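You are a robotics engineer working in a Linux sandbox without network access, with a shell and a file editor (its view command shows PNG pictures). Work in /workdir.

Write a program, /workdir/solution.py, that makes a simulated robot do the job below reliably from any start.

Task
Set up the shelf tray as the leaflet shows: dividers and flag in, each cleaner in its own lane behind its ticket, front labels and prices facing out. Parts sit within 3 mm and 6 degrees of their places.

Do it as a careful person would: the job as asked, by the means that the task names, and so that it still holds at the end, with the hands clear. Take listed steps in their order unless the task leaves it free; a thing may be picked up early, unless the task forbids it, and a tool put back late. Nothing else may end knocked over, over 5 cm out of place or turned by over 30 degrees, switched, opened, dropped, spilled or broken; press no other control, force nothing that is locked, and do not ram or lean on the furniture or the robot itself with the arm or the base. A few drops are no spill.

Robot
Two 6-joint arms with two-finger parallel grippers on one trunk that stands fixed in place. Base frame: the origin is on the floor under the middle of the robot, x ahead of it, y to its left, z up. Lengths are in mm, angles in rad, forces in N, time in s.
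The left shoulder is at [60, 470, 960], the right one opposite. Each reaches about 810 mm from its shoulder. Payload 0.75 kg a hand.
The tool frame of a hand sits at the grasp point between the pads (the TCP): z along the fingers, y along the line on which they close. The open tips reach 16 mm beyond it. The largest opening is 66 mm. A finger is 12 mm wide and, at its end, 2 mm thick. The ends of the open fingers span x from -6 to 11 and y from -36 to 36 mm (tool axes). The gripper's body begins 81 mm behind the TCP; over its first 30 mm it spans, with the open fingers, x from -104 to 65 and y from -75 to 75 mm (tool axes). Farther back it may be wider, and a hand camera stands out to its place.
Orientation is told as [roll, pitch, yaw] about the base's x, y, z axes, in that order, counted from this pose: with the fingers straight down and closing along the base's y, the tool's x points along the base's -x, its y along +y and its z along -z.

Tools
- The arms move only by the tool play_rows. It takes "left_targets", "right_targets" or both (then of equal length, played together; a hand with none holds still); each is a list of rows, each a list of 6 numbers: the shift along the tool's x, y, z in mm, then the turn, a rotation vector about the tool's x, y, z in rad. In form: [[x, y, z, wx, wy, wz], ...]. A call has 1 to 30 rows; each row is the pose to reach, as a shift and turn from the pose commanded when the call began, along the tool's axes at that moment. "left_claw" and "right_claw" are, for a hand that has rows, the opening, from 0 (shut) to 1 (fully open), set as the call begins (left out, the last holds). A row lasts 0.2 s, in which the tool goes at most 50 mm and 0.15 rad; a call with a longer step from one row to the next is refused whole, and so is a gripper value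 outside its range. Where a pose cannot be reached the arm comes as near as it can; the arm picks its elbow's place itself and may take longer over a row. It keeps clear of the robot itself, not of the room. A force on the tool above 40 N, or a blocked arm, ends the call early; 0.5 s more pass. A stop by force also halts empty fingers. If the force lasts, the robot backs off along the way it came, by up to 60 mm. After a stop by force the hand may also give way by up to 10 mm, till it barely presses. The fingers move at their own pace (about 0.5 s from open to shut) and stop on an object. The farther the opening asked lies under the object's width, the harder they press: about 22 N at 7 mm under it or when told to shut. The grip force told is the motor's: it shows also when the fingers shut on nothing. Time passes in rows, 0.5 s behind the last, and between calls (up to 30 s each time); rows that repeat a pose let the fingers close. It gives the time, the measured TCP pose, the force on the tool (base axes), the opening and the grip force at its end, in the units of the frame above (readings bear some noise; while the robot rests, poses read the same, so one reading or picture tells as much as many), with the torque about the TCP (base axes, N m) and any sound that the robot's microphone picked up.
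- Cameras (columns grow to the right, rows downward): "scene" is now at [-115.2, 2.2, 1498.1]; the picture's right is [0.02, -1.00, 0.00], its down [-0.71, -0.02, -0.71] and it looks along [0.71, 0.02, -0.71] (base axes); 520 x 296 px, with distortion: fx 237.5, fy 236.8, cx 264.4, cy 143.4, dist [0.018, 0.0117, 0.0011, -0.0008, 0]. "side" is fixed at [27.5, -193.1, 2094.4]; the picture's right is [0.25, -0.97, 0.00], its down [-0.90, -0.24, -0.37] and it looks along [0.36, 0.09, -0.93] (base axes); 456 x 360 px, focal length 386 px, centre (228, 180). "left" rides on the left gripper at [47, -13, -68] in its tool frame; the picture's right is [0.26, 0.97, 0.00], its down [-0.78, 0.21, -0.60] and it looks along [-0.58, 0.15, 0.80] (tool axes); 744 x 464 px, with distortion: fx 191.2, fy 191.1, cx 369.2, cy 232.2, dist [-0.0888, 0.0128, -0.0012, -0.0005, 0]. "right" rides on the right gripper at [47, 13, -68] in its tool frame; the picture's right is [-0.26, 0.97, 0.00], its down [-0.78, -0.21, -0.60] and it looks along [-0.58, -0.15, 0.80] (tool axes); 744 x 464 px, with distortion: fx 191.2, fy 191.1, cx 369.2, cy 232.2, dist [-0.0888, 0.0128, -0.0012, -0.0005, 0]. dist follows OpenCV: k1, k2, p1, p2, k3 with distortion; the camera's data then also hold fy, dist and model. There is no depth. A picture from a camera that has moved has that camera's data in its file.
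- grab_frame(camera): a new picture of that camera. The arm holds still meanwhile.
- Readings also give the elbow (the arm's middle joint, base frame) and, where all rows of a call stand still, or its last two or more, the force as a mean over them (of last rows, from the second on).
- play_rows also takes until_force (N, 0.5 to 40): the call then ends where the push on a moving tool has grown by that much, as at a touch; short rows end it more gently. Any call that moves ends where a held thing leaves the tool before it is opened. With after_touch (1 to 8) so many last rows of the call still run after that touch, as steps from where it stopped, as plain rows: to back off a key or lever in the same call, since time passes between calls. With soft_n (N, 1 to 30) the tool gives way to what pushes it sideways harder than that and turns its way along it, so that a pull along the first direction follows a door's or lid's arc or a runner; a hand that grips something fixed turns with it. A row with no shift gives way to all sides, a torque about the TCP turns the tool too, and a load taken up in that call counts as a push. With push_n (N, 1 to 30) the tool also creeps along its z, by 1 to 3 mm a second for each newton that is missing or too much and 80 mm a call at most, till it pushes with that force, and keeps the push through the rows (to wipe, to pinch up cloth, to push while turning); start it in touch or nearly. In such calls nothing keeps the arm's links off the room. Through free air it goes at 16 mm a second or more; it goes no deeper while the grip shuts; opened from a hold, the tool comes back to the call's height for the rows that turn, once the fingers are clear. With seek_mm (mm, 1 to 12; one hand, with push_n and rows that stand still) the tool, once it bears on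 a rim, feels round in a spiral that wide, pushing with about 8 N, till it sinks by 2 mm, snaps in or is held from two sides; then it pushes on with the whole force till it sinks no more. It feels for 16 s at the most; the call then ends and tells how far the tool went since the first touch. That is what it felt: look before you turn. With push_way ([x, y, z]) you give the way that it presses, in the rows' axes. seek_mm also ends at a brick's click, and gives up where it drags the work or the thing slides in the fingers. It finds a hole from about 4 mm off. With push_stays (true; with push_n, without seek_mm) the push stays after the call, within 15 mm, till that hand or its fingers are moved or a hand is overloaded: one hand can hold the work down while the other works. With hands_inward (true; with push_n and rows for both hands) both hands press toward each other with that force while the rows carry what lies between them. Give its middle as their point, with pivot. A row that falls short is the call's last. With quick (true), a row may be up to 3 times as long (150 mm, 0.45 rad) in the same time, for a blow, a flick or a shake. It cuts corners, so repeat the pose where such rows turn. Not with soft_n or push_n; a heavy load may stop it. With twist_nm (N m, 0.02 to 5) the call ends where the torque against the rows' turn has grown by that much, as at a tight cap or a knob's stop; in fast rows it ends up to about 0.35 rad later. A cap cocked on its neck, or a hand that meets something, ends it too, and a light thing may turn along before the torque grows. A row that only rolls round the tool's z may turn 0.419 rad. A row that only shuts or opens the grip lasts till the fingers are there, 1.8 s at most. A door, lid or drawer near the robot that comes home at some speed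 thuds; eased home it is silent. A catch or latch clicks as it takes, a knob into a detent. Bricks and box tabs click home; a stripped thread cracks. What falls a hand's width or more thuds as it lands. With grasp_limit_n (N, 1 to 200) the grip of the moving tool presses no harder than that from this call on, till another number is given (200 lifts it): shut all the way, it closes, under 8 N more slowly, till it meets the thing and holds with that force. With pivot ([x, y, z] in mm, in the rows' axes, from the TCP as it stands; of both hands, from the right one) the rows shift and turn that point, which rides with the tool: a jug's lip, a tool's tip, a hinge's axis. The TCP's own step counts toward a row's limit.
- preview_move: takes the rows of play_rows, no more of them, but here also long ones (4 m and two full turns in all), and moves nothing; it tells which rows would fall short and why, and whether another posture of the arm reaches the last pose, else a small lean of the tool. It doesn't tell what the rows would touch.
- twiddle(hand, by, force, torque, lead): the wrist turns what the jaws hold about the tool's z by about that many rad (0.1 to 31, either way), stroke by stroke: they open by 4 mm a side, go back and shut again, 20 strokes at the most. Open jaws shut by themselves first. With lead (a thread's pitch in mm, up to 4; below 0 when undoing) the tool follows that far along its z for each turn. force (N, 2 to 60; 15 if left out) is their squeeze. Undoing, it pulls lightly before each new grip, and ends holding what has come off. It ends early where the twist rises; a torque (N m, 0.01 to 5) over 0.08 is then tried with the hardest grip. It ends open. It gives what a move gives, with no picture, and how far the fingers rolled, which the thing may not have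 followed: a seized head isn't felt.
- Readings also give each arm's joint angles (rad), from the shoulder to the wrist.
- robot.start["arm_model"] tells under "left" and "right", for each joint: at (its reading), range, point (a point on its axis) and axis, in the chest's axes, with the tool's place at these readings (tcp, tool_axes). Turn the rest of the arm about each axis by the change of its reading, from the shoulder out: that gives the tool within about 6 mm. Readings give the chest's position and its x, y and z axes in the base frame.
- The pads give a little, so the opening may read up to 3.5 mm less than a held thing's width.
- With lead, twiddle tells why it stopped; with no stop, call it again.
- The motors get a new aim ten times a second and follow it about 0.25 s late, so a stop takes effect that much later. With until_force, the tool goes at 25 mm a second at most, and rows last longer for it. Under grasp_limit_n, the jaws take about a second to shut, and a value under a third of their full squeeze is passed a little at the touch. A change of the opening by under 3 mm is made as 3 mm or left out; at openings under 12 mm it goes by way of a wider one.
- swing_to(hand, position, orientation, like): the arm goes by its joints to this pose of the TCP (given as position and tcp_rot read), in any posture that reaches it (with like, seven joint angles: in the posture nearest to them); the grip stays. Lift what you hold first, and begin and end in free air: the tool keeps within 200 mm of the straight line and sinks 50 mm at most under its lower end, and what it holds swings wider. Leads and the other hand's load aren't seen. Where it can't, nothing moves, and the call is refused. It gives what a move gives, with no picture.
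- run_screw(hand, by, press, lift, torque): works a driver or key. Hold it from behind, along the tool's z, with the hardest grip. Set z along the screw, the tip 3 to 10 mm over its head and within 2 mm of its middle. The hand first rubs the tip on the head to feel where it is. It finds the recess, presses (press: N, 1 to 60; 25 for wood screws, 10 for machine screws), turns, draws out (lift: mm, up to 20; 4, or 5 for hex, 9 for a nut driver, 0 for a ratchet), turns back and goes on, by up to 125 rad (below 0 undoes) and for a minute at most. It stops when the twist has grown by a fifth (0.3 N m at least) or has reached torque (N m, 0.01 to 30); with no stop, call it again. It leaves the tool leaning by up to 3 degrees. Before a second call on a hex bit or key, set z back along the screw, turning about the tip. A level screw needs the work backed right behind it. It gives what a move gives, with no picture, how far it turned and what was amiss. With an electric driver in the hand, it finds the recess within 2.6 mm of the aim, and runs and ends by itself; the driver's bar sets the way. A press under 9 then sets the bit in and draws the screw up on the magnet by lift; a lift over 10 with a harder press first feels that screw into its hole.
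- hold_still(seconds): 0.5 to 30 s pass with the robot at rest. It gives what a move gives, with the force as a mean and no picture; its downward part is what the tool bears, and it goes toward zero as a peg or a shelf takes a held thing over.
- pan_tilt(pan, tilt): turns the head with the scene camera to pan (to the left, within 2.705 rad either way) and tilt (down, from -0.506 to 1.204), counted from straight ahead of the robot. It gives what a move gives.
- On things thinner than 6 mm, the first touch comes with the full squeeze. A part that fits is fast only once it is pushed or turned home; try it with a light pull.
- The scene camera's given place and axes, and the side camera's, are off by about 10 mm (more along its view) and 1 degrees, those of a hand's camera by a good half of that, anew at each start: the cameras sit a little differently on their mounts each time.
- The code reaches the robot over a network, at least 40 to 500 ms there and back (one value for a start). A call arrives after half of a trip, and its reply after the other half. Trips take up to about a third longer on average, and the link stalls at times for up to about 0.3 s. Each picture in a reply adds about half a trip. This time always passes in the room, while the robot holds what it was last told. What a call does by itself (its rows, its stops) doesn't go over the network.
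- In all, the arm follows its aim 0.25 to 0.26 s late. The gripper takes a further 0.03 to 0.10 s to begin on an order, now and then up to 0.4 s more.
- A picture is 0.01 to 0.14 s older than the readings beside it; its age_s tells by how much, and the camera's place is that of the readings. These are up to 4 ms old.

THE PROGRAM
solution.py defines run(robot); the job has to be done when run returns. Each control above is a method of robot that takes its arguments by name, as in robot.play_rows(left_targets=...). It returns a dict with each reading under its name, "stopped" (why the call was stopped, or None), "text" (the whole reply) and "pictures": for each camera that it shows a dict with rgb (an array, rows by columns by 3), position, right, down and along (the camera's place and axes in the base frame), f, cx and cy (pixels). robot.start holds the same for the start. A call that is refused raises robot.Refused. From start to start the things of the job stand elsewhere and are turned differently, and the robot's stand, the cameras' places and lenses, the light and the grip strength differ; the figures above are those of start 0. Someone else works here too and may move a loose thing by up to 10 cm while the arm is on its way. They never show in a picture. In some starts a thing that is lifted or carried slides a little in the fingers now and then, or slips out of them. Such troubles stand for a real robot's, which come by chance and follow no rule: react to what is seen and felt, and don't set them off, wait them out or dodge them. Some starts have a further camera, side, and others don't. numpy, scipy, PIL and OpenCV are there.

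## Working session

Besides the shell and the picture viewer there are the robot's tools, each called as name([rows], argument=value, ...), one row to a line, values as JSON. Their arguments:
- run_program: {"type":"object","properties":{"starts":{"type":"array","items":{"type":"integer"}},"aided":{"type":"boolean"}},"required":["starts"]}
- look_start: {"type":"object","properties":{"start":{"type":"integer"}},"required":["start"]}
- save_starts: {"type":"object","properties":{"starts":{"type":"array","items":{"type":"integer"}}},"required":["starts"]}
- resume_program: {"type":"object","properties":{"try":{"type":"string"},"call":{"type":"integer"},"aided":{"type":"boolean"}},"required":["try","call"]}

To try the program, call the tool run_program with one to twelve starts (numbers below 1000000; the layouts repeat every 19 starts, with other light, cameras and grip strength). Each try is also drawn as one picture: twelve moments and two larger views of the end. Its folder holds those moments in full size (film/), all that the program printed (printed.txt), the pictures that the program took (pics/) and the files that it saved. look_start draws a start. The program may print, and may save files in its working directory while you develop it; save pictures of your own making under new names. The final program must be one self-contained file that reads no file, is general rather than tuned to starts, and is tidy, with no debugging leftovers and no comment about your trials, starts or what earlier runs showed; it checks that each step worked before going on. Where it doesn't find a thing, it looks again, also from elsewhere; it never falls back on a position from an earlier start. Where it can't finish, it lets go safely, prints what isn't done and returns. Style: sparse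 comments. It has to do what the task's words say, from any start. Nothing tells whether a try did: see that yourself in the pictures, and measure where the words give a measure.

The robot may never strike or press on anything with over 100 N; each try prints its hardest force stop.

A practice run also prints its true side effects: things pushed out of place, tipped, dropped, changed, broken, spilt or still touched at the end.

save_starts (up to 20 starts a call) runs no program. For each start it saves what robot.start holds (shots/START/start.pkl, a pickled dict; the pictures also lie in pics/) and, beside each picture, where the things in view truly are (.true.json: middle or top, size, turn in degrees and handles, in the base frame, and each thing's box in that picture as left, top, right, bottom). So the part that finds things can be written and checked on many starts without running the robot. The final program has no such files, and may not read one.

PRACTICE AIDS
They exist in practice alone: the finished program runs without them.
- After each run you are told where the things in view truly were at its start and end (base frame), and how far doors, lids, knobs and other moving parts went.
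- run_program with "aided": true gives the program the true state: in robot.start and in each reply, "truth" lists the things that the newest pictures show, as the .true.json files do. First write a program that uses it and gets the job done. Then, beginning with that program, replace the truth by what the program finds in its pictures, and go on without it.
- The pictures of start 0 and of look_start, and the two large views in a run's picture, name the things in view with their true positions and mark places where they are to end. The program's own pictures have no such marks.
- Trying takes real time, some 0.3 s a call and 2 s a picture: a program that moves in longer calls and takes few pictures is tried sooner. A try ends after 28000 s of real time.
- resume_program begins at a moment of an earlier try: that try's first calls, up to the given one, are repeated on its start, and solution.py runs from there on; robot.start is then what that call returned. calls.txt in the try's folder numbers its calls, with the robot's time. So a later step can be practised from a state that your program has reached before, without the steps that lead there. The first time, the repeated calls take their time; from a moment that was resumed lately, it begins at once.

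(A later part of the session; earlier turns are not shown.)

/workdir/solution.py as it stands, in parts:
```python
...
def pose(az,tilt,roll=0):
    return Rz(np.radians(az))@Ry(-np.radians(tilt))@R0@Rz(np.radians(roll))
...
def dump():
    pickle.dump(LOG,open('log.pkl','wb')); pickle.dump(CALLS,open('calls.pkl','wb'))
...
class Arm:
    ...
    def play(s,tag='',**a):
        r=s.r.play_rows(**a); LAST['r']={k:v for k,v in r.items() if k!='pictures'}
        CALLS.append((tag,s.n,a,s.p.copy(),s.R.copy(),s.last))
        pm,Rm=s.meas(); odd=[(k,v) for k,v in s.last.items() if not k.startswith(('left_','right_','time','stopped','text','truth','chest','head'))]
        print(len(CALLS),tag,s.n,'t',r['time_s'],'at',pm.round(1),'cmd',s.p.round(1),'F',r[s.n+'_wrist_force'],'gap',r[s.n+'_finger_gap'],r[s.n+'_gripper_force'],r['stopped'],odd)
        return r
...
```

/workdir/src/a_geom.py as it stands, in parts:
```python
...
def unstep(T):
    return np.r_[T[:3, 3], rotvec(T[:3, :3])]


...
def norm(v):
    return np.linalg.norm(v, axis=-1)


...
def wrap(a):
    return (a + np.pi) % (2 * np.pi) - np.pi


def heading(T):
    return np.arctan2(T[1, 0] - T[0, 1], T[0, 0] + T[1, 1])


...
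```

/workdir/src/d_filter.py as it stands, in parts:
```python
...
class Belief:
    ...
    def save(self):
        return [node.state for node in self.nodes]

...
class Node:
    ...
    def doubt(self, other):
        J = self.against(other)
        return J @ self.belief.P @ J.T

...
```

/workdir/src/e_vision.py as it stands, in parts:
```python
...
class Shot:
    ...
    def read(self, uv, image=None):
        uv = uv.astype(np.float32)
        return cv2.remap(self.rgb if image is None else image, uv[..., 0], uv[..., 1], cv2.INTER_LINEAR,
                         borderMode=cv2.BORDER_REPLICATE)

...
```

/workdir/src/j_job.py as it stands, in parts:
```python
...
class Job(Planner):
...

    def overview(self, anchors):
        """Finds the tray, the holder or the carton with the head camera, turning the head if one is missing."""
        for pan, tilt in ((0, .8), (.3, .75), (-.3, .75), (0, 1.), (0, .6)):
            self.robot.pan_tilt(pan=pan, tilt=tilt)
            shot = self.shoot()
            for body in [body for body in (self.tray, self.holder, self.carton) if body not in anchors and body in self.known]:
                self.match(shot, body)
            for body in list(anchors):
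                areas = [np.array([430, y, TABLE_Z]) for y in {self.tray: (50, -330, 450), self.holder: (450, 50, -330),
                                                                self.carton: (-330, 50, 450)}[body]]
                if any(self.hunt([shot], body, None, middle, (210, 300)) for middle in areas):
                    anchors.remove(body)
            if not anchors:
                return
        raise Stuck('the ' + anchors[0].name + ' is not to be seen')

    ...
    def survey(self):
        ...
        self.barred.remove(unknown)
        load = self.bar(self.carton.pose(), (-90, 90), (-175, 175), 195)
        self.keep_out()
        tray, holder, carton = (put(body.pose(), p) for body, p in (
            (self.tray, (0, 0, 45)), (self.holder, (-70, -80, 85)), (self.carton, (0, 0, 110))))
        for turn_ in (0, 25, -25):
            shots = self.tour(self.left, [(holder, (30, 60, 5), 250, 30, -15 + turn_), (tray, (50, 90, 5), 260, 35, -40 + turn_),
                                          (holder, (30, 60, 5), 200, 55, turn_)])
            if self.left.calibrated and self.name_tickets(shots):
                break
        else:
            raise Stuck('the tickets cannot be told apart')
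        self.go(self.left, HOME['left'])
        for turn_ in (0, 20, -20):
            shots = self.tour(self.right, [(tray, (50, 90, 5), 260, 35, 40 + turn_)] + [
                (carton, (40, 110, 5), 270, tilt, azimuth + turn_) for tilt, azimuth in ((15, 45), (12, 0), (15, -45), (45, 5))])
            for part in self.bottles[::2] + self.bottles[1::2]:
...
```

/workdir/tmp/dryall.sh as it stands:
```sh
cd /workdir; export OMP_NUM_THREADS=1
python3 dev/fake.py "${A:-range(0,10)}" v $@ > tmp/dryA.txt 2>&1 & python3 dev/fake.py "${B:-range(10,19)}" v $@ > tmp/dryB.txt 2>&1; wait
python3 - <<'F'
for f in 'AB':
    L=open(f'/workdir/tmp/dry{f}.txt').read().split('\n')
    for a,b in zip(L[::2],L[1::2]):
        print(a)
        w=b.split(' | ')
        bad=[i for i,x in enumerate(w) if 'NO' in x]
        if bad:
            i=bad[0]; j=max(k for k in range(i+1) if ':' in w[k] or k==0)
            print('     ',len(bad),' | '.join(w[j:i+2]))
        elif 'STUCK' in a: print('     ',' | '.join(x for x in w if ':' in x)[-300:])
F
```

```bash
cd /workdir && cat > dev/trace.py <<'E'


# ================================================================ development trace
import pickle as _pk, time as _time, traceback as _tb
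np.set_printoptions(precision=1, suppress=True, linewidth=200)
_F = open('trace.txt', 'w')
class _S: calls = 0; pics = 0; truth = None; t = 0; job = None; log = []; snaps = []; force = 0
def say(*a): print(f'[{_S.calls} p{_S.pics} {_S.t:.0f}s]', *a, file=_F, flush=True)
class Spy:
    def __init__(s, robot): s.r, s.start, s.Refused = robot, robot.start, robot.Refused; _S.truth = robot.start.get('truth')
    def __getattr__(s, name):
        def call(**a):
            rep = getattr(s.r, name)(**a); _S.calls += 1; _S.t = rep.get('time_s', _S.t)
            if rep.get('truth'): _S.truth = rep['truth']
            _S.log.append((name, a, {k: v for k, v in rep.items() if k != 'text'}))
            odd = {k: v for k, v in rep.items() if k in ('heard',) or 'reach' in k or k == 'stopped' and v}
            if odd: say('   !!', odd)
            return rep
        return call
def _d(T): z = T[:3, 2]; return f'{T[:3,3].round()} az{np.degrees(np.arctan2(z[1],z[0])):.0f} t{np.degrees(np.arccos(np.clip(-z[2],-1,1))):.0f}{"u" if T[2,0]<1e-6 else "T"}'
def _off(A, B): d = unstep(inv(A) @ B); return np.r_[d[:3], np.degrees(d[3:])].round(1)
def _true(b):
    key = dict(tray='tray', divider='divider', flag='flag').get(b.name, b.name.split()[0])
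    c = [t for t in _S.truth or [] if key in t['name']]
    if not c or b.name in ('holder', 'carton'): return ''
    m = put(b.pose(), b.shape.middle); t = min(c, key=lambda t: norm(t['centre'] - m))
    return f"true-bel {np.r_[t['centre'][:2] - put(b.pose(), b.shape.middle * (0, 0, 1))[:2], t['foot_top_z'][0] - b.pose()[2, 3], np.degrees(wrap(rad(t['yaw'] + 90) - heading(b.pose())))]}"
def _sd(b, o): s = np.sqrt(np.abs(np.diag(b.doubt(o)))); return np.r_[s[:3], np.degrees(s[3:])]
def _snap(j):
    N = j.belief.nodes; ix = lambda n: None if n is None else N.index(n)
    return dict(states=j.belief.save(), P=j.belief.P.copy(), parents=[ix(n.parent) for n in N], known=[ix(n) for n in j.known], tickets=[ix(n) for n in j.tickets],
                names=[getattr(n, 'name', None) for n in N], arms=[dict(q=a.q, gap=a.gap, bow=a.bow, aim=a.aim, held=ix(a.held), sag=a.sag, play=a.play) for a in j.arms],
                facing=[b.facing.copy() for b in j.bottles], call=_S.calls)
def _wrap(cls, name, after=None, before=None):
    f = getattr(cls, name)
    def g(s, *a, **k):
        if before: before(s, *a, **k)
        r = f(s, *a, **k)
        if after: after(s, r, *a, **k)
        return r
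    setattr(cls, name, g)
def _shot(s, r, arm=None):
    r.n, r.who = _S.pics, arm.side[0].upper() if arm else 'S'; _S.pics += 1
    _S.snaps.append({**_snap(s), 'lens': s.belief.nodes.index(r.camera), 'who': r.who, 'log': len(_S.log) - 1})
_wrap(World, 'shoot', _shot)
_fit = fit
def fit(shot, node, bodies=None, need=.5, fewest=14):
    was = inv(shot.camera.pose()) @ node.pose(); q = _fit(shot, node, bodies, need, fewest)
    if not getattr(_S, 'quiet', 0):
        say(f"    fit {getattr(shot,'who','')}{getattr(shot,'n','')} {getattr(node,'name','mount')} q={q if q is None else round(q,2)}", 'FAIL' if q is not None and q < need else '', _off(was, inv(shot.camera.pose()) @ node.pose()) if q else '')
    return q
def _hb(s, *a, **k): _S.quiet = 1
def _ha(s, r, shots, body, *a, **k): _S.quiet = 0; say('  hunt', body.name, r, body.pose()[:3, 3], round(np.degrees(heading(body.pose()))), _true(body))
_wrap(World, 'hunt', _ha, _hb)
_wrap(World, 'face', lambda s, r, shot, p: getattr(_S, 'quiet', 0) or say('    face', p.name, r, p.facing.argmax(), p.facing.max().round(1)))
_wrap(Job, 'go', lambda s, r, arm, T, *a, **k: say('  go', arm.side, _d(T), 'ok' if r else 'NOGO', _off(T, arm.pose()), 'bow', arm.bow))
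_wrap(Job, 'view', lambda s, r, arm, *a, **k: r or say('  NOVIEW'))
_wrap(Job, 'plan', lambda s, r, part, goal: say('PLAN', part.name, r[0].side, _d(part.pose() @ part.grasps[r[1]]), '>', _d(r[2].pose() @ part.grasps[r[1]]), 'goal' if r[2] is goal else f'stand {r[2].anchor.name} {r[2].T[:2,3]}', _true(part), '| tray', _true(s.tray)))
_wrap(Job, 'pick', lambda s, r, arm, part, *a: say(' pick', r, 'gap', arm.gap))
_wrap(Arm, 'grip', lambda s, r, o: say('   grip', s.side, o, '->', s.gap))
def _ins(s, r, arm, part, anchor):
    p = _S.place; say('   inspect', r, 'vs place', _off(p.pose(), part.pose()), 'sd', _sd(part, anchor), 'gap', arm.gap, _true(part), '| tray', _true(s.tray))
_wrap(Job, 'inspect', _ins)
_wrap(Job, 'carry', None, lambda s, arm, part, place, *a: setattr(_S, 'place', place))
_wrap(Job, 'lower', lambda s, r, *a: say(' lower', r), lambda s, arm, part, place: setattr(_S, 'place', place))
_wrap(Job, 'release', lambda s, r, arm, part, place: say(' RELEASED', part.name, _off(place.pose(), part.pose()), _true(part), '| tray', _true(s.tray)))
_wrap(Job, 'find', None, lambda s, part: say(' FIND', part.name))
_wrap(Job, 'overview', None, lambda s, a: say(' OVERVIEW', [b.name for b in a]))
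_wrap(Job, 'name_tickets', lambda s, r, shots: say('  tickets', r, [t.state[:2, 3].round() for t in s.tickets]))
def _gl(s, r, T, speed=8, touching=False):
    rep = _S.log[-1][2]
    say('     glide', s.side[0], '' if r else 'SHORT', T[:3, 3], 'miss', s.pose()[:3, 3] - T[:3, 3], _off(T, s.pose())[3:], 'F', np.array(rep.get(s.side + '_wrist_force', [0.])), 'T' * touching)
_wrap(Arm, 'glide', _gl)
_init = Job.__init__
def _new(s, robot): _init(s, robot); _S.job = s
Job.__init__ = _new
_run = run
def run(robot):
    t0 = _time.process_time()
    try:
        _run(Spy(robot))
    except Exception:
        say(_tb.format_exc()); print(_tb.format_exc()[-600:])
    finally:
        j = _S.job
        say('END cpu', round(_time.process_time() - t0), [(a.side, np.degrees(a.state[:6]), a.state[6:9], (inv(a.mount) @ a.camera.state)[:3, 3], np.degrees(a.play)) for a in j.arms])
        _pk.dump(dict(start=robot.start, log=_S.log, snaps=_S.snaps), open('log.pkl', 'wb'))
E
cat > build.sh <<'E'
#!/bin/bash
# build.sh [final | extra.py ...]
cd /workdir; cat src/[a-z]_*.py > solution.py
if [ "$1" != final ]; then cat dev/trace.py "$@" >> solution.py; fi
python3 -c "compile(open('/workdir/solution.py').read(),'s','exec')" && wc -l solution.py
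E
chmod +x build.sh; cat > tmp/only.py <<'E'
_steps = Job.steps
Job.steps = lambda s: itertools.islice(_steps(s), 3)
E
./build.sh tmp/only.py
```

```text
1747 solution.py
```

run_program(starts=[5,7,0], aided=true)

```text
start 5: the program ran to its end; ended at 278 s after 152 calls; force stops 0; side effects: none; picture: runs/009_start5/film.png
truly, at the start (base frame, mm): shelf tray middle [435.0, 37.0, 904.0], turned -88.0 degrees; lane divider middle [435.0, 362.0, 916.0], turned -92.0 degrees; lane divider middle [433.0, 322.0, 916.0], turned -92.0 degrees; lane divider middle [432.0, 282.0, 916.0], turned -92.0 degrees; teal price ticket middle [427.0, 419.0, 909.0], turned -92.0 degrees; yellow price ticket middle [384.0, 491.0, 909.0], turned -92.0 degrees; purple price ticket middle [382.0, 420.0, 909.0], turned -92.0 degrees; green price ticket middle [429.0, 490.0, 909.0], turned -92.0 degrees; offer flag middle [489.0, 478.0, 1001.0], turned -92.0 degrees; small bathroom cleaner bottle middle [412.0, -214.0, 969.0], turned -85.0 degrees; small floor cleaner jug middle [410.0, -308.0, 973.0], turned -96.0 degrees; small bleach bottle middle [408.0, -399.0, 956.0], turned -21.0 degrees; small toilet cleaner bottle middle [407.0, -475.0, 959.0], turned -115.0 degrees; small toilet cleaner bottle middle [498.0, -220.0, 959.0], turned 81.0 degrees; small bleach bottle middle [496.0, -305.0, 956.0], turned -131.0 degrees; small bathroom cleaner bottle middle [494.0, -376.0, 969.0], turned -11.0 degrees
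truly, at the end (base frame, mm): shelf tray middle [435.0, 37.0, 904.0], turned -88.0 degrees; lane divider middle [432.0, 116.0, 921.0], turned -88.0 degrees; lane divider middle [434.0, 45.0, 921.0], turned -88.0 degrees; lane divider middle [438.0, -57.0, 921.0], turned -88.0 degrees; teal price ticket middle [426.0, 419.0, 909.0], turned -92.0 degrees; yellow price ticket middle [384.0, 491.0, 909.0], turned -92.0 degrees; purple price ticket middle [381.0, 421.0, 909.0], turned -92.0 degrees; green price ticket middle [429.0, 490.0, 909.0], turned -92.0 degrees; offer flag middle [489.0, 478.0, 1001.0], turned -92.0 degrees; small bathroom cleaner bottle middle [412.0, -214.0, 969.0], turned -85.0 degrees; small floor cleaner jug middle [410.0, -308.0, 973.0], turned -96.0 degrees; small bleach bottle middle [408.0, -399.0, 956.0], turned -21.0 degrees; small toilet cleaner bottle middle [407.0, -475.0, 959.0], turned -115.0 degrees; small toilet cleaner bottle middle [498.0, -220.0, 959.0], turned 81.0 degrees; small bleach bottle middle [496.0, -305.0, 956.0], turned -131.0 degrees; small bathroom cleaner bottle middle [494.0, -376.0, 969.0], turned -11.0 degrees
The tray is set up.

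start 7: the program ran to its end; ended at 349 s after 205 calls; force stops 0; side effects: none; picture: runs/009_start7/film.png
truly, at the start (base frame, mm): shelf tray middle [353.0, -21.0, 904.0], turned -93.0 degrees; lane divider middle [336.0, 308.0, 916.0], turned -83.0 degrees; lane divider middle [342.0, 268.0, 916.0], turned -83.0 degrees; lane divider middle [347.0, 229.0, 916.0], turned -83.0 degrees; teal price ticket middle [319.0, 363.0, 909.0], turned -83.0 degrees; yellow price ticket middle [265.0, 428.0, 909.0], turned -83.0 degrees; purple price ticket middle [274.0, 357.0, 909.0], turned -83.0 degrees; green price ticket middle [310.0, 434.0, 909.0], turned -83.0 degrees; offer flag middle [371.0, 432.0, 1001.0], turned -83.0 degrees; small bathroom cleaner bottle middle [340.0, -263.0, 969.0], turned -93.0 degrees; small floor cleaner jug middle [325.0, -356.0, 973.0], turned -104.0 degrees; small bleach bottle middle [311.0, -446.0, 956.0], turned -29.0 degrees; small toilet cleaner bottle middle [300.0, -521.0, 959.0], turned -123.0 degrees; small toilet cleaner bottle middle [424.0, -280.0, 959.0], turned 73.0 degrees; small bleach bottle middle [411.0, -364.0, 956.0], turned -139.0 degrees; small bathroom cleaner bottle middle [400.0, -434.0, 969.0], turned -19.0 degrees
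truly, at the end (base frame, mm): shelf tray middle [353.0, -21.0, 904.0], turned -93.0 degrees; lane divider middle [358.0, 58.0, 921.0], turned -92.0 degrees; lane divider middle [353.0, -14.0, 921.0], turned -93.0 degrees; lane divider middle [349.0, -116.0, 921.0], turned -93.0 degrees; teal price ticket middle [319.0, 363.0, 909.0], turned -83.0 degrees; yellow price ticket middle [265.0, 428.0, 909.0], turned -83.0 degrees; purple price ticket middle [274.0, 358.0, 909.0], turned -83.0 degrees; green price ticket middle [310.0, 434.0, 909.0], turned -83.0 degrees; offer flag middle [371.0, 431.0, 1001.0], turned -83.0 degrees; small bathroom cleaner bottle middle [340.0, -263.0, 969.0], turned -93.0 degrees; small floor cleaner jug middle [325.0, -356.0, 973.0], turned -104.0 degrees; small bleach bottle middle [311.0, -446.0, 956.0], turned -29.0 degrees; small toilet cleaner bottle middle [300.0, -521.0, 959.0], turned -123.0 degrees; small toilet cleaner bottle middle [424.0, -280.0, 959.0], turned 73.0 degrees; small bleach bottle middle [411.0, -364.0, 956.0], turned -139.0 degrees; small bathroom cleaner bottle middle [400.0, -434.0, 969.0], turned -19.0 degrees
The tray is set up.

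start 0: the program ran to its end; ended at 319 s after 160 calls; force stops 0; side effects: none; picture: runs/009_start0/film.png
truly, at the start (base frame, mm): shelf tray middle [494.0, -1.0, 904.0], turned -87.0 degrees; lane divider middle [490.0, 298.0, 916.0], turned -90.0 degrees; lane divider middle [490.0, 258.0, 916.0], turned -90.0 degrees; lane divider middle [490.0, 218.0, 916.0], turned -90.0 degrees; teal price ticket middle [481.0, 355.0, 909.0], turned -90.0 degrees; yellow price ticket middle [436.0, 426.0, 909.0], turned -90.0 degrees; purple price ticket middle [436.0, 355.0, 909.0], turned -90.0 degrees; green price ticket middle [481.0, 426.0, 909.0], turned -90.0 degrees; offer flag middle [541.0, 416.0, 1001.0], turned -90.0 degrees; small bathroom cleaner bottle middle [450.0, -276.0, 969.0], turned -76.0 degrees; small floor cleaner jug middle [464.0, -369.0, 973.0], turned -87.0 degrees; small bleach bottle middle [476.0, -459.0, 956.0], turned -12.0 degrees; small toilet cleaner bottle middle [488.0, -534.0, 959.0], turned -106.0 degrees; small toilet cleaner bottle middle [536.0, -268.0, 959.0], turned 90.0 degrees; small bleach bottle middle [548.0, -352.0, 956.0], turned -122.0 degrees; small bathroom cleaner bottle middle [558.0, -422.0, 969.0], turned -2.0 degrees
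truly, at the end (base frame, mm): shelf tray middle [494.0, -1.0, 904.0], turned -87.0 degrees; lane divider middle [489.0, 78.0, 921.0], turned -87.0 degrees; lane divider middle [494.0, 6.0, 921.0], turned -87.0 degrees; lane divider middle [499.0, -96.0, 921.0], turned -87.0 degrees; teal price ticket middle [481.0, 355.0, 909.0], turned -90.0 degrees; yellow price ticket middle [436.0, 427.0, 909.0], turned -90.0 degrees; purple price ticket middle [436.0, 356.0, 909.0], turned -90.0 degrees; green price ticket middle [481.0, 426.0, 909.0], turned -90.0 degrees; offer flag middle [541.0, 416.0, 1001.0], turned -90.0 degrees; small bathroom cleaner bottle middle [450.0, -276.0, 969.0], turned -76.0 degrees; small floor cleaner jug middle [464.0, -369.0, 973.0], turned -87.0 degrees; small bleach bottle middle [476.0, -459.0, 956.0], turned -12.0 degrees; small toilet cleaner bottle middle [488.0, -534.0, 959.0], turned -106.0 degrees; small toilet cleaner bottle middle [536.0, -268.0, 959.0], turned 90.0 degrees; small bleach bottle middle [548.0, -352.0, 956.0], turned -122.0 degrees; small bathroom cleaner bottle middle [558.0, -422.0, 969.0], turned -2.0 degrees
The tray is set up.
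```

```bash
cd /workdir && ls runs/009_start5 && head -150 runs/009_start5/trace.txt | cut -c1-210; tail -1 runs/009_start*/trace.txt
```

```text
calls.txt
film
film.png
log.pkl
pics
printed.txt
solution.py
trace.txt
[1 p0 6s]   go left [ 225.  520. 1210.] az10 t25u ok [ 2.8  2.8  1.6  1.3 -0.3 -0.4] bow 1
[2 p0 9s]   go right [ 225. -520. 1210.] az-10 t25u ok [ 3.   3.8 -0.7 -0.1 -0.5 -0. ] bow 1
[2 p0 9s]  OVERVIEW ['tray', 'holder', 'carton']
[4 p1 11s]   hunt tray True [434.6  45.8 876. ] 2 true-bel [ 0.4 -8.8  0.   0.1]
[4 p1 11s]   hunt holder True [490.  487.6 876. ] -2 
[4 p1 11s]   hunt carton True [ 451.7 -337.3  876. ] -1 
[5 p1 15s]   go left [ 324.  447. 1110.] az-15 t35u ok [ -0.9 -12.4   2.4   0.9   0.7   1.9] bow 1
[7 p2 19s]   go left [ 370.  130. 1077.] az-45 t35u ok [-2.9 -5.7 -1.4 -0.5 -0.8  0.2] bow 1
[9 p3 23s]   go left [ 305.  392. 1028.] az15 t65u ok [-2.7 -1.1 -2.4  0.8 -0.5 -1.2] bow 1
[10 p4 23s]     fit  mount q=0.97  [-6.2 -3.6  1.5  0.4  0.2 -0. ]
[10 p4 23s]     fit L1 tray q=0.88  [ 8.  -7.7  3.1 -0.3 -0.2  1.2]
[10 p4 23s]     fit L1 holder q=0.54  [ 2.5  0.9  2.   0.2 -0.  -0.1]
[10 p4 23s]     fit L2 tray q=0.83  [ 0.1 -0.2  0.4 -0.2  0.3 -0. ]
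[10 p4 23s]     fit L2 holder q=0.42 FAIL [-0.  0.  0.  0.  0.  0.]
[10 p4 23s]     fit L3 tray q=0.92  [-2.7 -2.8  1.  -0.1 -0.1 -0.4]
[10 p4 23s]     fit L3 holder q=0.54  [-1.1 -0.1 -0.6 -0.1  0.1  0.1]
[10 p4 23s]   tickets True [array([-60., -61.]), array([-105.,   10.]), array([-105.,  -61.]), array([-60.,  10.])]
[11 p4 28s]   go left [ 225.  520. 1210.] az10 t25u ok [-0.2  4.9  2.4  1.1  0.1 -0.1] bow 1
[12 p4 33s]   go right [ 370.  -36. 1079.] az45 t35u ok [  5.5 -12.   13.3   1.6   1.5  -0.4] bow 1
[14 p5 37s]   go right [ 415. -392. 1174.] az45 t20u ok [-4.3  1.  -3.1 -0.  -0.8 -0.8] bow 1
[16 p6 40s]   go right [ 294. -350. 1199.] az0 t35u ok [ 3.1  0.  -1.4  0.3  0.1 -0. ] bow 1
[18 p7 44s]   go right [ 385. -248. 1151.] az-60 t35u ok [-0.7  3.2  7.4  0.6  0.1 -0.4] bow 1
[20 p8 48s]   go right [ 273. -350. 1073.] az0 t65u ok [-0.5 -4.  -0.7  0.3  0.3  0.1] bow 1
[21 p9 48s]     fit  mount q=0.97  [-3.4  1.5  7.6 -0.   0.1 -0.3]
[21 p9 48s]     fit R4 tray q=0.84  [-3.1  9.3  9.1  2.  -0.3  0.1]
[21 p9 48s]     fit R4 carton q=0.78  [ 0.5  0.9 -0.1  0.  -0.   0. ]
[21 p9 48s]     fit R5 tray q=0.73  [ 4.4 -3.2 -3.2 -0.3  0.2 -0.5]
[21 p9 48s]     fit R5 carton q=0.42 FAIL [-0.  0. -0. -0.  0.  0.]
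[21 p9 48s]     fit R6 tray q=0.66  [-5.4  2.1 -1.2 -0.   0.2  0.5]
[21 p9 48s]     fit R6 carton q=0.45  [ 0.8 -0.2  0.3 -0.1 -0.2  0. ]
[21 p9 48s]     fit R7 tray q=None  
[21 p9 48s]     fit R7 carton q=0.43  [-0.4 -0.4 -0.2 -0.   0.2 -0.2]
[21 p9 48s]     fit R8 tray q=0.47 FAIL [-0.  0.  0.  0. -0.  0.]
[21 p9 48s]     fit R8 carton q=0.37 FAIL [ 0. -0.  0.  0. -0. -0.]
[21 p9 48s]   hunt toilet cleaner True [ 402.4 -477.6  879.9] -26 true-bel [4.6 2.6 0.1 0.6]
[21 p9 48s]   hunt bathroom cleaner True [ 407.3 -215.1  879.8] 5 true-bel [4.8 1.1 0.2 0. ]
[21 p9 48s]   hunt floor cleaner True [ 404.4 -309.   879.9] -7 true-bel [5.6 1.1 0.1 0.7]
[21 p9 48s]   hunt bleach True [ 401.6 -400.8  879.7] 66 true-bel [6.4 1.9 0.3 2.7]
[21 p9 48s]   hunt toilet cleaner True [ 495.4 -221.7  879.9] 163 true-bel [2.6 1.7 0.1 8. ]
[21 p9 48s]   hunt bathroom cleaner True [ 488.2 -378.5  879.8] 77 true-bel [5.8 2.5 0.2 2.4]
[21 p9 48s]   hunt floor cleaner True [ 487.6 -466.5  879.7] 5 true-bel [-77.6 158.5   0.3 -11.4]
[21 p9 48s]   hunt bleach True [ 490.6 -307.5  879.8] 88 true-bel [   5.4    2.5    0.2 -129.5]
[21 p9 48s] PLAN divider left [429. 280. 941.] az-2 t15u > [432.  43. 945.] az2 t15u stand tray [0.  7.2] true-bel [ 4.1  1.6 -0.   0.1] | tray true-bel [ 4.   1.1 -0.1  0.2]
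[22 p9 59s]   go right [ 244.  -19. 1045.] az15 t65u ok [ 9.4  2.8  6.1  0.6  0.1 -0. ] bow 1
[23 p9 63s]   go left [429. 280. 989.] az-2 t15u ok [  6.4 -25.8  -2.2  -0.1  -1.4   2.5] bow 1
[24 p10 63s]     fit L9 holder q=0.66  [ 0.1 -0.1  0.2 -0.   0.1  0. ]
[24 p10 63s]     fit L9 divider q=0.82  [ 0.1 -0.   0.  -0.   0.1 -0. ]
[25 p10 65s]      glide l  [429.7 280.3 976.7] miss [-0.   1.5 -0.9] [-0.3  0.1  0.1] F [ 0.8 -1.2  2.5] 
[26 p10 67s]      glide l  [429.6 280.2 955.1] miss [-1.5 -0.8  0.4] [-0.3  0.1 -0.1] F [0.2 0.2 3.5] 
[27 p10 69s]      glide l  [429.6 280.2 944.5] miss [ 0.8 -1.4  0.8] [ 0.3  0.1 -0.4] F [-0.2 -0.3  2.7] 
[28 p11 69s]     fit L10 holder q=0.65  [-0.1 -0.2 -0.1  0.  -0.  -0.1]
[28 p11 69s]     fit L10 divider q=0.72  [-0.  -0.  -0.   0.  -0.  -0.1]
[29 p11 71s]      glide l  [429.7 280.2 940.7] miss [-0.1  0.5 -0.8] [ 0.1 -0.2  0.3] F [ 1.7 -0.7  2.9] 
[30 p11 72s]    grip left 0 -> 3.0
[31 p11 74s]      glide l  [429.3 280.5 947.9] miss [-0.3 -0.3 -0.3] [0.  0.3 0.1] F [ 2.1 -1.4 -5.3] T
[32 p11 77s]      glide l  [429.3 280.5 991.9] miss [-1.1  0.1 -1.9] [-0.   0.5  0.1] F [ 0.8 -0.4 -4. ] T
[32 p11 77s]  pick True gap 3.0
[33 p11 82s]   go left [432.  43. 997.] az2 t15u ok [-4.   2.6 -4.  -0.3 -0.5 -0.7] bow 1
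[34 p12 82s]     fit L11 tray q=0.7  [-1.3  0.4 -0.5 -0.   0.   0.1]
[34 p12 82s]     fit L11 divider q=0.89  [ 0.7 -0.2  0.2 -0.3 -0.1 -0.1]
[35 p13 82s]     fit R12 tray q=0.86  [-0.7 -0.2 -0.9 -0.   0.1 -0.1]
[35 p13 82s]     fit R12 divider q=0.92  [-0.1  0.2  0.7  0.1  0.1 -0. ]
[35 p13 82s]    inspect True vs place [ 4.5  2.8 58.   0.1 -0.4  0.5] sd [0.5 0.3 0.5 0.2 0.3 0.2] gap 3.0 true-bel [ 4.   1.1 -1.1  0.7] | tray true-bel [ 4.   1.3 -0.1  0.2]
[36 p13 84s]      glide l  [431.4  42.9 986. ] miss [ -1.5  -1.2 -10.7] [-0.6  0.5  0.2] F [  9.8 -13.2   2.2] 
[37 p13 86s]      glide l  [431.4  42.9 979. ] miss [-0.3  0.4  0.6] [-0.1 -0.   0.1] F [  8.7 -12.6   1.6] 
[38 p14 86s]     fit L13 tray q=0.66  [ 0.2  0.   0.1  0.  -0.  -0. ]
[38 p14 86s]     fit L13 divider q=0.88  [ 0.1 -0.  -0.3 -0.  -0.   0. ]
[39 p15 86s]     fit R14 tray q=0.84  [-0. -0. -0. -0. -0. -0.]
[39 p15 86s]     fit R14 divider q=0.93  [-0.   0.1  0.4  0.1  0.1  0. ]
[39 p15 86s]    inspect True vs place [-0.3  1.1 35.5  0.2 -0.  -0.1] sd [0.4 0.3 0.5 0.2 0.3 0.1] gap 3.0 true-bel [ 3.5  1.1 -0.6  0.3] | tray true-bel [ 4.   1.3 -0.1  0.2]
[40 p15 89s]      glide l  [431.4  42.9 975.4] miss [ 0.4 -0.7  0.7] [ 0.3 -0.2  0.1] F [ 3.6 -5.2  2.6] 
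[41 p15 90s]      glide l  [431.4  42.9 975. ] miss [-1.2  1.1  0.1] [-0.3  0.3 -0.2] F [-1.1  2.4 -0.3] 
[42 p15 92s]      glide l  [431.4  42.9 974.6] miss [-0.2 -0.2  4.1] [0.1 0.1 0.4] F [-1.   1.5 -1.3] 
[43 p15 94s]      glide l  [431.4  42.9 974.2] miss [-0.8 -1.   0.6] [-0.1 -0.3 -0.2] F [ 6.4 -8.7  2.4] 
[44 p15 95s]      glide l  [431.4  42.9 973.8] miss [-0.6 -0.7 -3.6] [0.2 0.1 0.2] F [  8.6 -11.    1.5] 
[45 p15 97s]      glide l  [431.4  42.9 968.9] miss [-0.7  0.1  0.6] [-0.1  0.2  0. ] F [-4.2  4.8 -1.8] T
[46 p15 99s]      glide l  [431.4  42.9 962.9] miss [ 0.2 -0.6  3.5] [ 0.2 -0.1 -0.1] F [ 4.1 -5.2  2. ] T
[47 p15 101s]      glide l  [431.4  42.9 941.9] miss [ 0.2 -0.   2.3] [ 0.2 -0.3  0.1] F [ 5.  -7.   7.6] T
[48 p16 101s]     fit L15 tray q=0.62  [-0.1  0.1  0.1  0.   0.   0. ]
[48 p16 101s]     fit L15 divider q=0.94  [-0.1  0.3 -0.6  0.4  0.1 -0. ]
[49 p17 101s]     fit R16 tray q=0.85  [ 0. -0. -0. -0. -0. -0.]
[49 p17 101s]     fit R16 divider q=0.89  [-0.1  0.1  0.3  0.1  0.2  0.1]
[49 p17 101s]    inspect True vs place [ 0.1  0.4 -0.1  0.3 -0.  -0.1] sd [0.5 0.3 0.5 0.2 0.4 0.2] gap 3.0 true-bel [ 3.2  1.9 -0.   0.3] | tray true-bel [ 4.   1.3 -0.1  0.2]
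[49 p17 101s]  lower True
[50 p17 105s]    grip left 28 -> 28.1
[51 p17 107s]      glide l  [431.7  42.8 958.7] miss [-1.5  1.4 -0.3] [-0.6  0.5  0.1] F [-0.1 -0.9 -4.5] T
[52 p17 109s]      glide l  [431.7  42.9 992.3] miss [-1.5  1.3  5.8] [-0.1  0.2  0.1] F [-8.  11.1 -4.3] T
[53 p18 109s]     fit R17 tray q=0.86  [-0.2  0.1  0.  -0.  -0.  -0. ]
[53 p18 109s]     fit R17 divider q=0.89  [-0.1  0.5  0.3  0.2 -0.   0.1]
[54 p19 109s]     fit L18 tray q=0.72  [-0.3  0.1  0.  -0.   0.   0. ]
[54 p19 109s]     fit L18 divider q=0.94  [-0.2 -0.3 -0.2 -0.3 -0.  -0.1]
[54 p19 109s]  RELEASED divider [ 0.   0.1  0.  -0.1  0.  -0. ] true-bel [ 4.4  1.7 -0.1  0.3] | tray true-bel [ 4.2  1.1 -0.1  0.3]
[54 p19 109s] PLAN divider right [427.  43. 944.] az2 t45u > [431. -59. 944.] az2 t45u goal true-bel [ 4.4  1.7 -0.1  0.3] | tray true-bel [ 4.2  1.1 -0.1  0.3]
[55 p19 114s]   go left [ 378.  183. 1144.] az-75 t50u ok [ 0.3 -1.1 -3.6 -0.1 -0.5  0.2] bow 1
[56 p19 117s]   go right [428.  43. 992.] az2 t45u ok [-4.  -3.6 -0.3  0.1 -0.3 -0.6] bow 1
[57 p20 117s]     fit R19 tray q=0.84  [ 0.1 -0.   0.8  0.1 -0.  -0.1]
[57 p20 117s]     fit R19 divider q=0.92  [-0.   0.  -0.   0.1  0.  -0. ]
[58 p20 119s]      glide r  [427.5  43.4 980.2] miss [-2.3  2.3 -0.3] [-0.2 -0.2  0.3] F [-0.6  0.1  3. ] 
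[59 p20 121s]      glide r  [427.5  43.4 958.6] miss [ 1.2 -0.8 -1.4] [0.1 0.2 0. ] F [0.3 1.9 3.6] 
[60 p20 123s]      glide r  [427.5  43.3 948.1] miss [ 0.7 -0.5 -0.2] [-0.   0.  -0.3] F [0.9 3.1 2.6] 
[61 p21 123s]     fit R20 tray q=0.71  [-0.2  0.2  0.1 -0.   0.  -0. ]
[61 p21 123s]     fit R20 divider q=0.82  [ 0.3  0.1 -0.  -0.   0.1 -0.1]
[62 p21 125s]      glide r  [427.7  43.4 944.2] miss [-0.5 -0.2 -0.7] [ 0.1 -0.   0. ] F [-3.2 -5.5  0.1] 
[63 p21 126s]    grip right 0 -> 3.0
[64 p21 128s]      glide r  [427.2  43.4 951.3] miss [1.2 0.8 0.7] [ 0.1  0.2 -0. ] F [ 4.9 11.6 -0.7] T
[65 p21 131s]      glide r  [427.2  43.4 995.3] miss [-1.2  2.  -3.8] [-0.   0.4 -0.2] F [ 0.4  0.  -3.8] T
[65 p21 131s]  pick True gap 3.0
[66 p21 133s]   go right [431. -59. 996.] az2 t45u ok [0.2 0.8 2.6 0.6 0.1 0.1] bow 1
[67 p22 133s]     fit R21 tray q=0.8  [-0.1 -0.1  0.5  0.1  0.   0. ]
[67 p22 133s]     fit R21 divider q=0.92  [ 1.3 -0.2 -0.1 -0.1  0.  -0.1]
[68 p23 133s]     fit L22 tray q=0.81  [ 0.1  0.4 -0.  -0.   0.  -0. ]
[68 p23 133s]     fit L22 divider q=0.94  [-0.8 -0.1  0.4 -0.1 -0.1 -0.1]
[68 p23 133s]    inspect True vs place [ 2.1  0.3 50.9 -0.7 -0.  -0.7] sd [0.5 0.5 0.4 0.3 0.3 0.2] gap 3.0 true-bel [ 4.1  1.  -0.1  0.9] | tray true-bel [ 4.2  0.9 -0.1  0.3]
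[69 p23 136s]      glide r  [429.6 -59.  986.2] miss [-0.1 -0.3  1.5] [-0.1 -0.1  0.1] F [ 6.5  9.7 -0.8] 
[70 p23 138s]      glide r  [429.6 -59.  979.2] miss [ 0.2 -0.   5.1] [-0.5 -0.5  0.2] F [-0.1  0.4  2.5] 
[71 p24 138s]     fit R23 tray q=0.8  [-0.1 -0.2  0.1  0.   0.  -0. ]
[71 p24 138s]     fit R23 divider q=0.9  [ 0.3  0.1 -0.2  0.1  0.1  0.1]
[72 p25 138s]     fit L24 tray q=0.81  [ 0.  0.  0. -0.  0.  0.]
[72 p25 138s]     fit L24 divider q=0.92  [-0.4 -0.1  0.1 -0.1  0.  -0. ]
[72 p25 138s]    inspect True vs place [ 0.2  0.4 41.1  0.5 -0.4  0.2] sd [0.5 0.4 0.4 0.3 0.3 0.2] gap 3.0 true-bel [ 4.3  0.7 -1.3  0. ] | tray true-bel [ 4.2  0.9 -0.1  0.3]
[73 p25 140s]      glide r  [429.6 -59.  975.8] miss [-0.3  0.3 -0.6] [-0.1  0.2 -0.3] F [-1.4  0.5  2.6] 
[74 p25 142s]      glide r  [429.6 -59.  975.4] miss [-0.9 -0.3 -2.1] [0.2 0.3 0.1] F [-0.1 -1.5  0.8] 
[75 p25 144s]      glide r  [429.6 -59.  975. ] miss [ 1.5 -0.9  1.9] [ 0.2 -0.4 -0.2] F [ 3.2  4.1 -2.6] 
[76 p25 146s]      glide r  [429.6 -59.  974.6] miss [-1.7  1.7  0.1] [-0.5  0.2  0.7] F [1.  0.4 2.7] 
[77 p25 148s]      glide r  [429.6 -59.  974.2] miss [ 1.3 -0.6  1.1] [ 0.3 -0.2 -0.4] F [-3.4 -7.1 -1.6] 
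[78 p25 150s]      glide r  [429.6 -59.  969.3] miss [-0.4  1.   0.4] [-0.1  0.   0.1] F [-0.2  1.   2.8] T
[79 p25 151s]      glide r  [429.6 -59.  963.3] miss [-0.5  0.8  0.3] [-0.1  0.1  0.3] F [-0.6  0.9  2.8] T
[80 p25 154s]      glide r  [429.6 -59.  942.3] miss [0.5 0.3 1. ] [-0.2  0.1  0.3] F [0.9 1.1 4. ] T
[81 p26 154s]     fit R25 tray q=0.78  [-0.1  0.2  0.   0.   0.   0. ]
[81 p26 154s]     fit R25 divider q=0.89  [ 0.4  0.  -0.   0.1 -0.1  0. ]
[82 p27 154s]     fit L26 tray q=0.81  [-0.  0. -0. -0.  0. -0.]
[82 p27 154s]     fit L26 divider q=0.79  [-0.4 -0.1  0.2 -0.1 -0.  -0.1]
[82 p27 154s]    inspect True vs place [ 0.2  0.6  0.2  0.3 -0.  -0.2] sd [0.5 0.4 0.4 0.3 0.3 0.2] gap 3.0 true-bel [ 4.1  1.4 -0.4  0.4] | tray true-bel [ 4.1  0.9 -0.1  0.3]
[82 p27 154s]  lower True
[83 p27 157s]    grip right 28 -> 28.1
[84 p27 159s]      glide r  [430.4 -58.9 958.1] miss [0.1 1.5 2.8] [-0.1  0.2  0.7] F [ 0.4  0.3 -4. ] T
[85 p27 161s]      glide r  [430.4 -58.9 991.7] miss [-0.5  0.7  3.4] [-0.2  0.1  0.7] F [ 0.5  0.4 -4. ] T
[86 p28 161s]     fit L27 tray q=0.8  [-0.1 -0.1  0.  -0.   0.  -0. ]
[86 p28 161s]     fit L27 divider q=0.84  [-0.6 -0.2  0.  -0.1 -0.1  0.2]
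[87 p29 161s]     fit R28 tray q=0.85  [-0.1  0.2  0.5 -0.   0.1 -0.1]
[87 p29 161s]     fit R28 divider q=0.92  [-0.1 -0.  -0.2 -0.   0.1  0.1]
[87 p29 161s]  RELEASED divider [ 0.1  0.1 -0.  -0.1 -0.  -0.1] true-bel [ 4.3  1.6 -0.2  0.4] | tray true-bel [ 4.2  0.8 -0.1  0.3]
[87 p29 161s] PLAN divider left [431. 320. 941.] az-2 t15u > [432.  43. 945.] az2 t15u goal true-bel [ 3.3  1.7 -0.   0.1] | tray true-bel [ 4.2  0.8 -0.1  0.3]
[88 p29 165s]   go right [ 243.  -18. 1045.] az15 t65u ok [-0.6 -1.3 -0.4 -0.2  0.6  0.5] bow 1
[89 p29 169s]   go left [431. 320. 989.] az-2 t15u ok [ 1.4 -0.9 -0.6  0.2  0.1 -0.2] bow 1
[90 p30 169s]     fit L29 holder q=0.7  [ 0.1 -0.3 -0.1 -0.   0.1 -0.2]
[90 p30 169s]     fit L29 divider q=0.77  [ 0.1 -0.   0.  -0.1  0.2 -0. ]
[91 p30 172s]      glide l  [431.3 320.3 976.7] miss [ 1.6 -2.2 -0.1] [ 0.3 -0.5  0.1] F [ 1.  -0.9  3.7] 
[92 p30 173s]      glide l  [431.2 320.3 955.1] miss [ 0.4  0.9 -0.2] [ 0.   0.1 -0.1] F [-0.8  0.1  2.5] 
[93 p30 175s]      glide l  [431.1 320.3 944.5] miss [-1.1 -0.7  1.6] [-0.1  0.1  0.4] F [ 0.8 -0.3  4. ] tail: option used in invalid context -- 1
```

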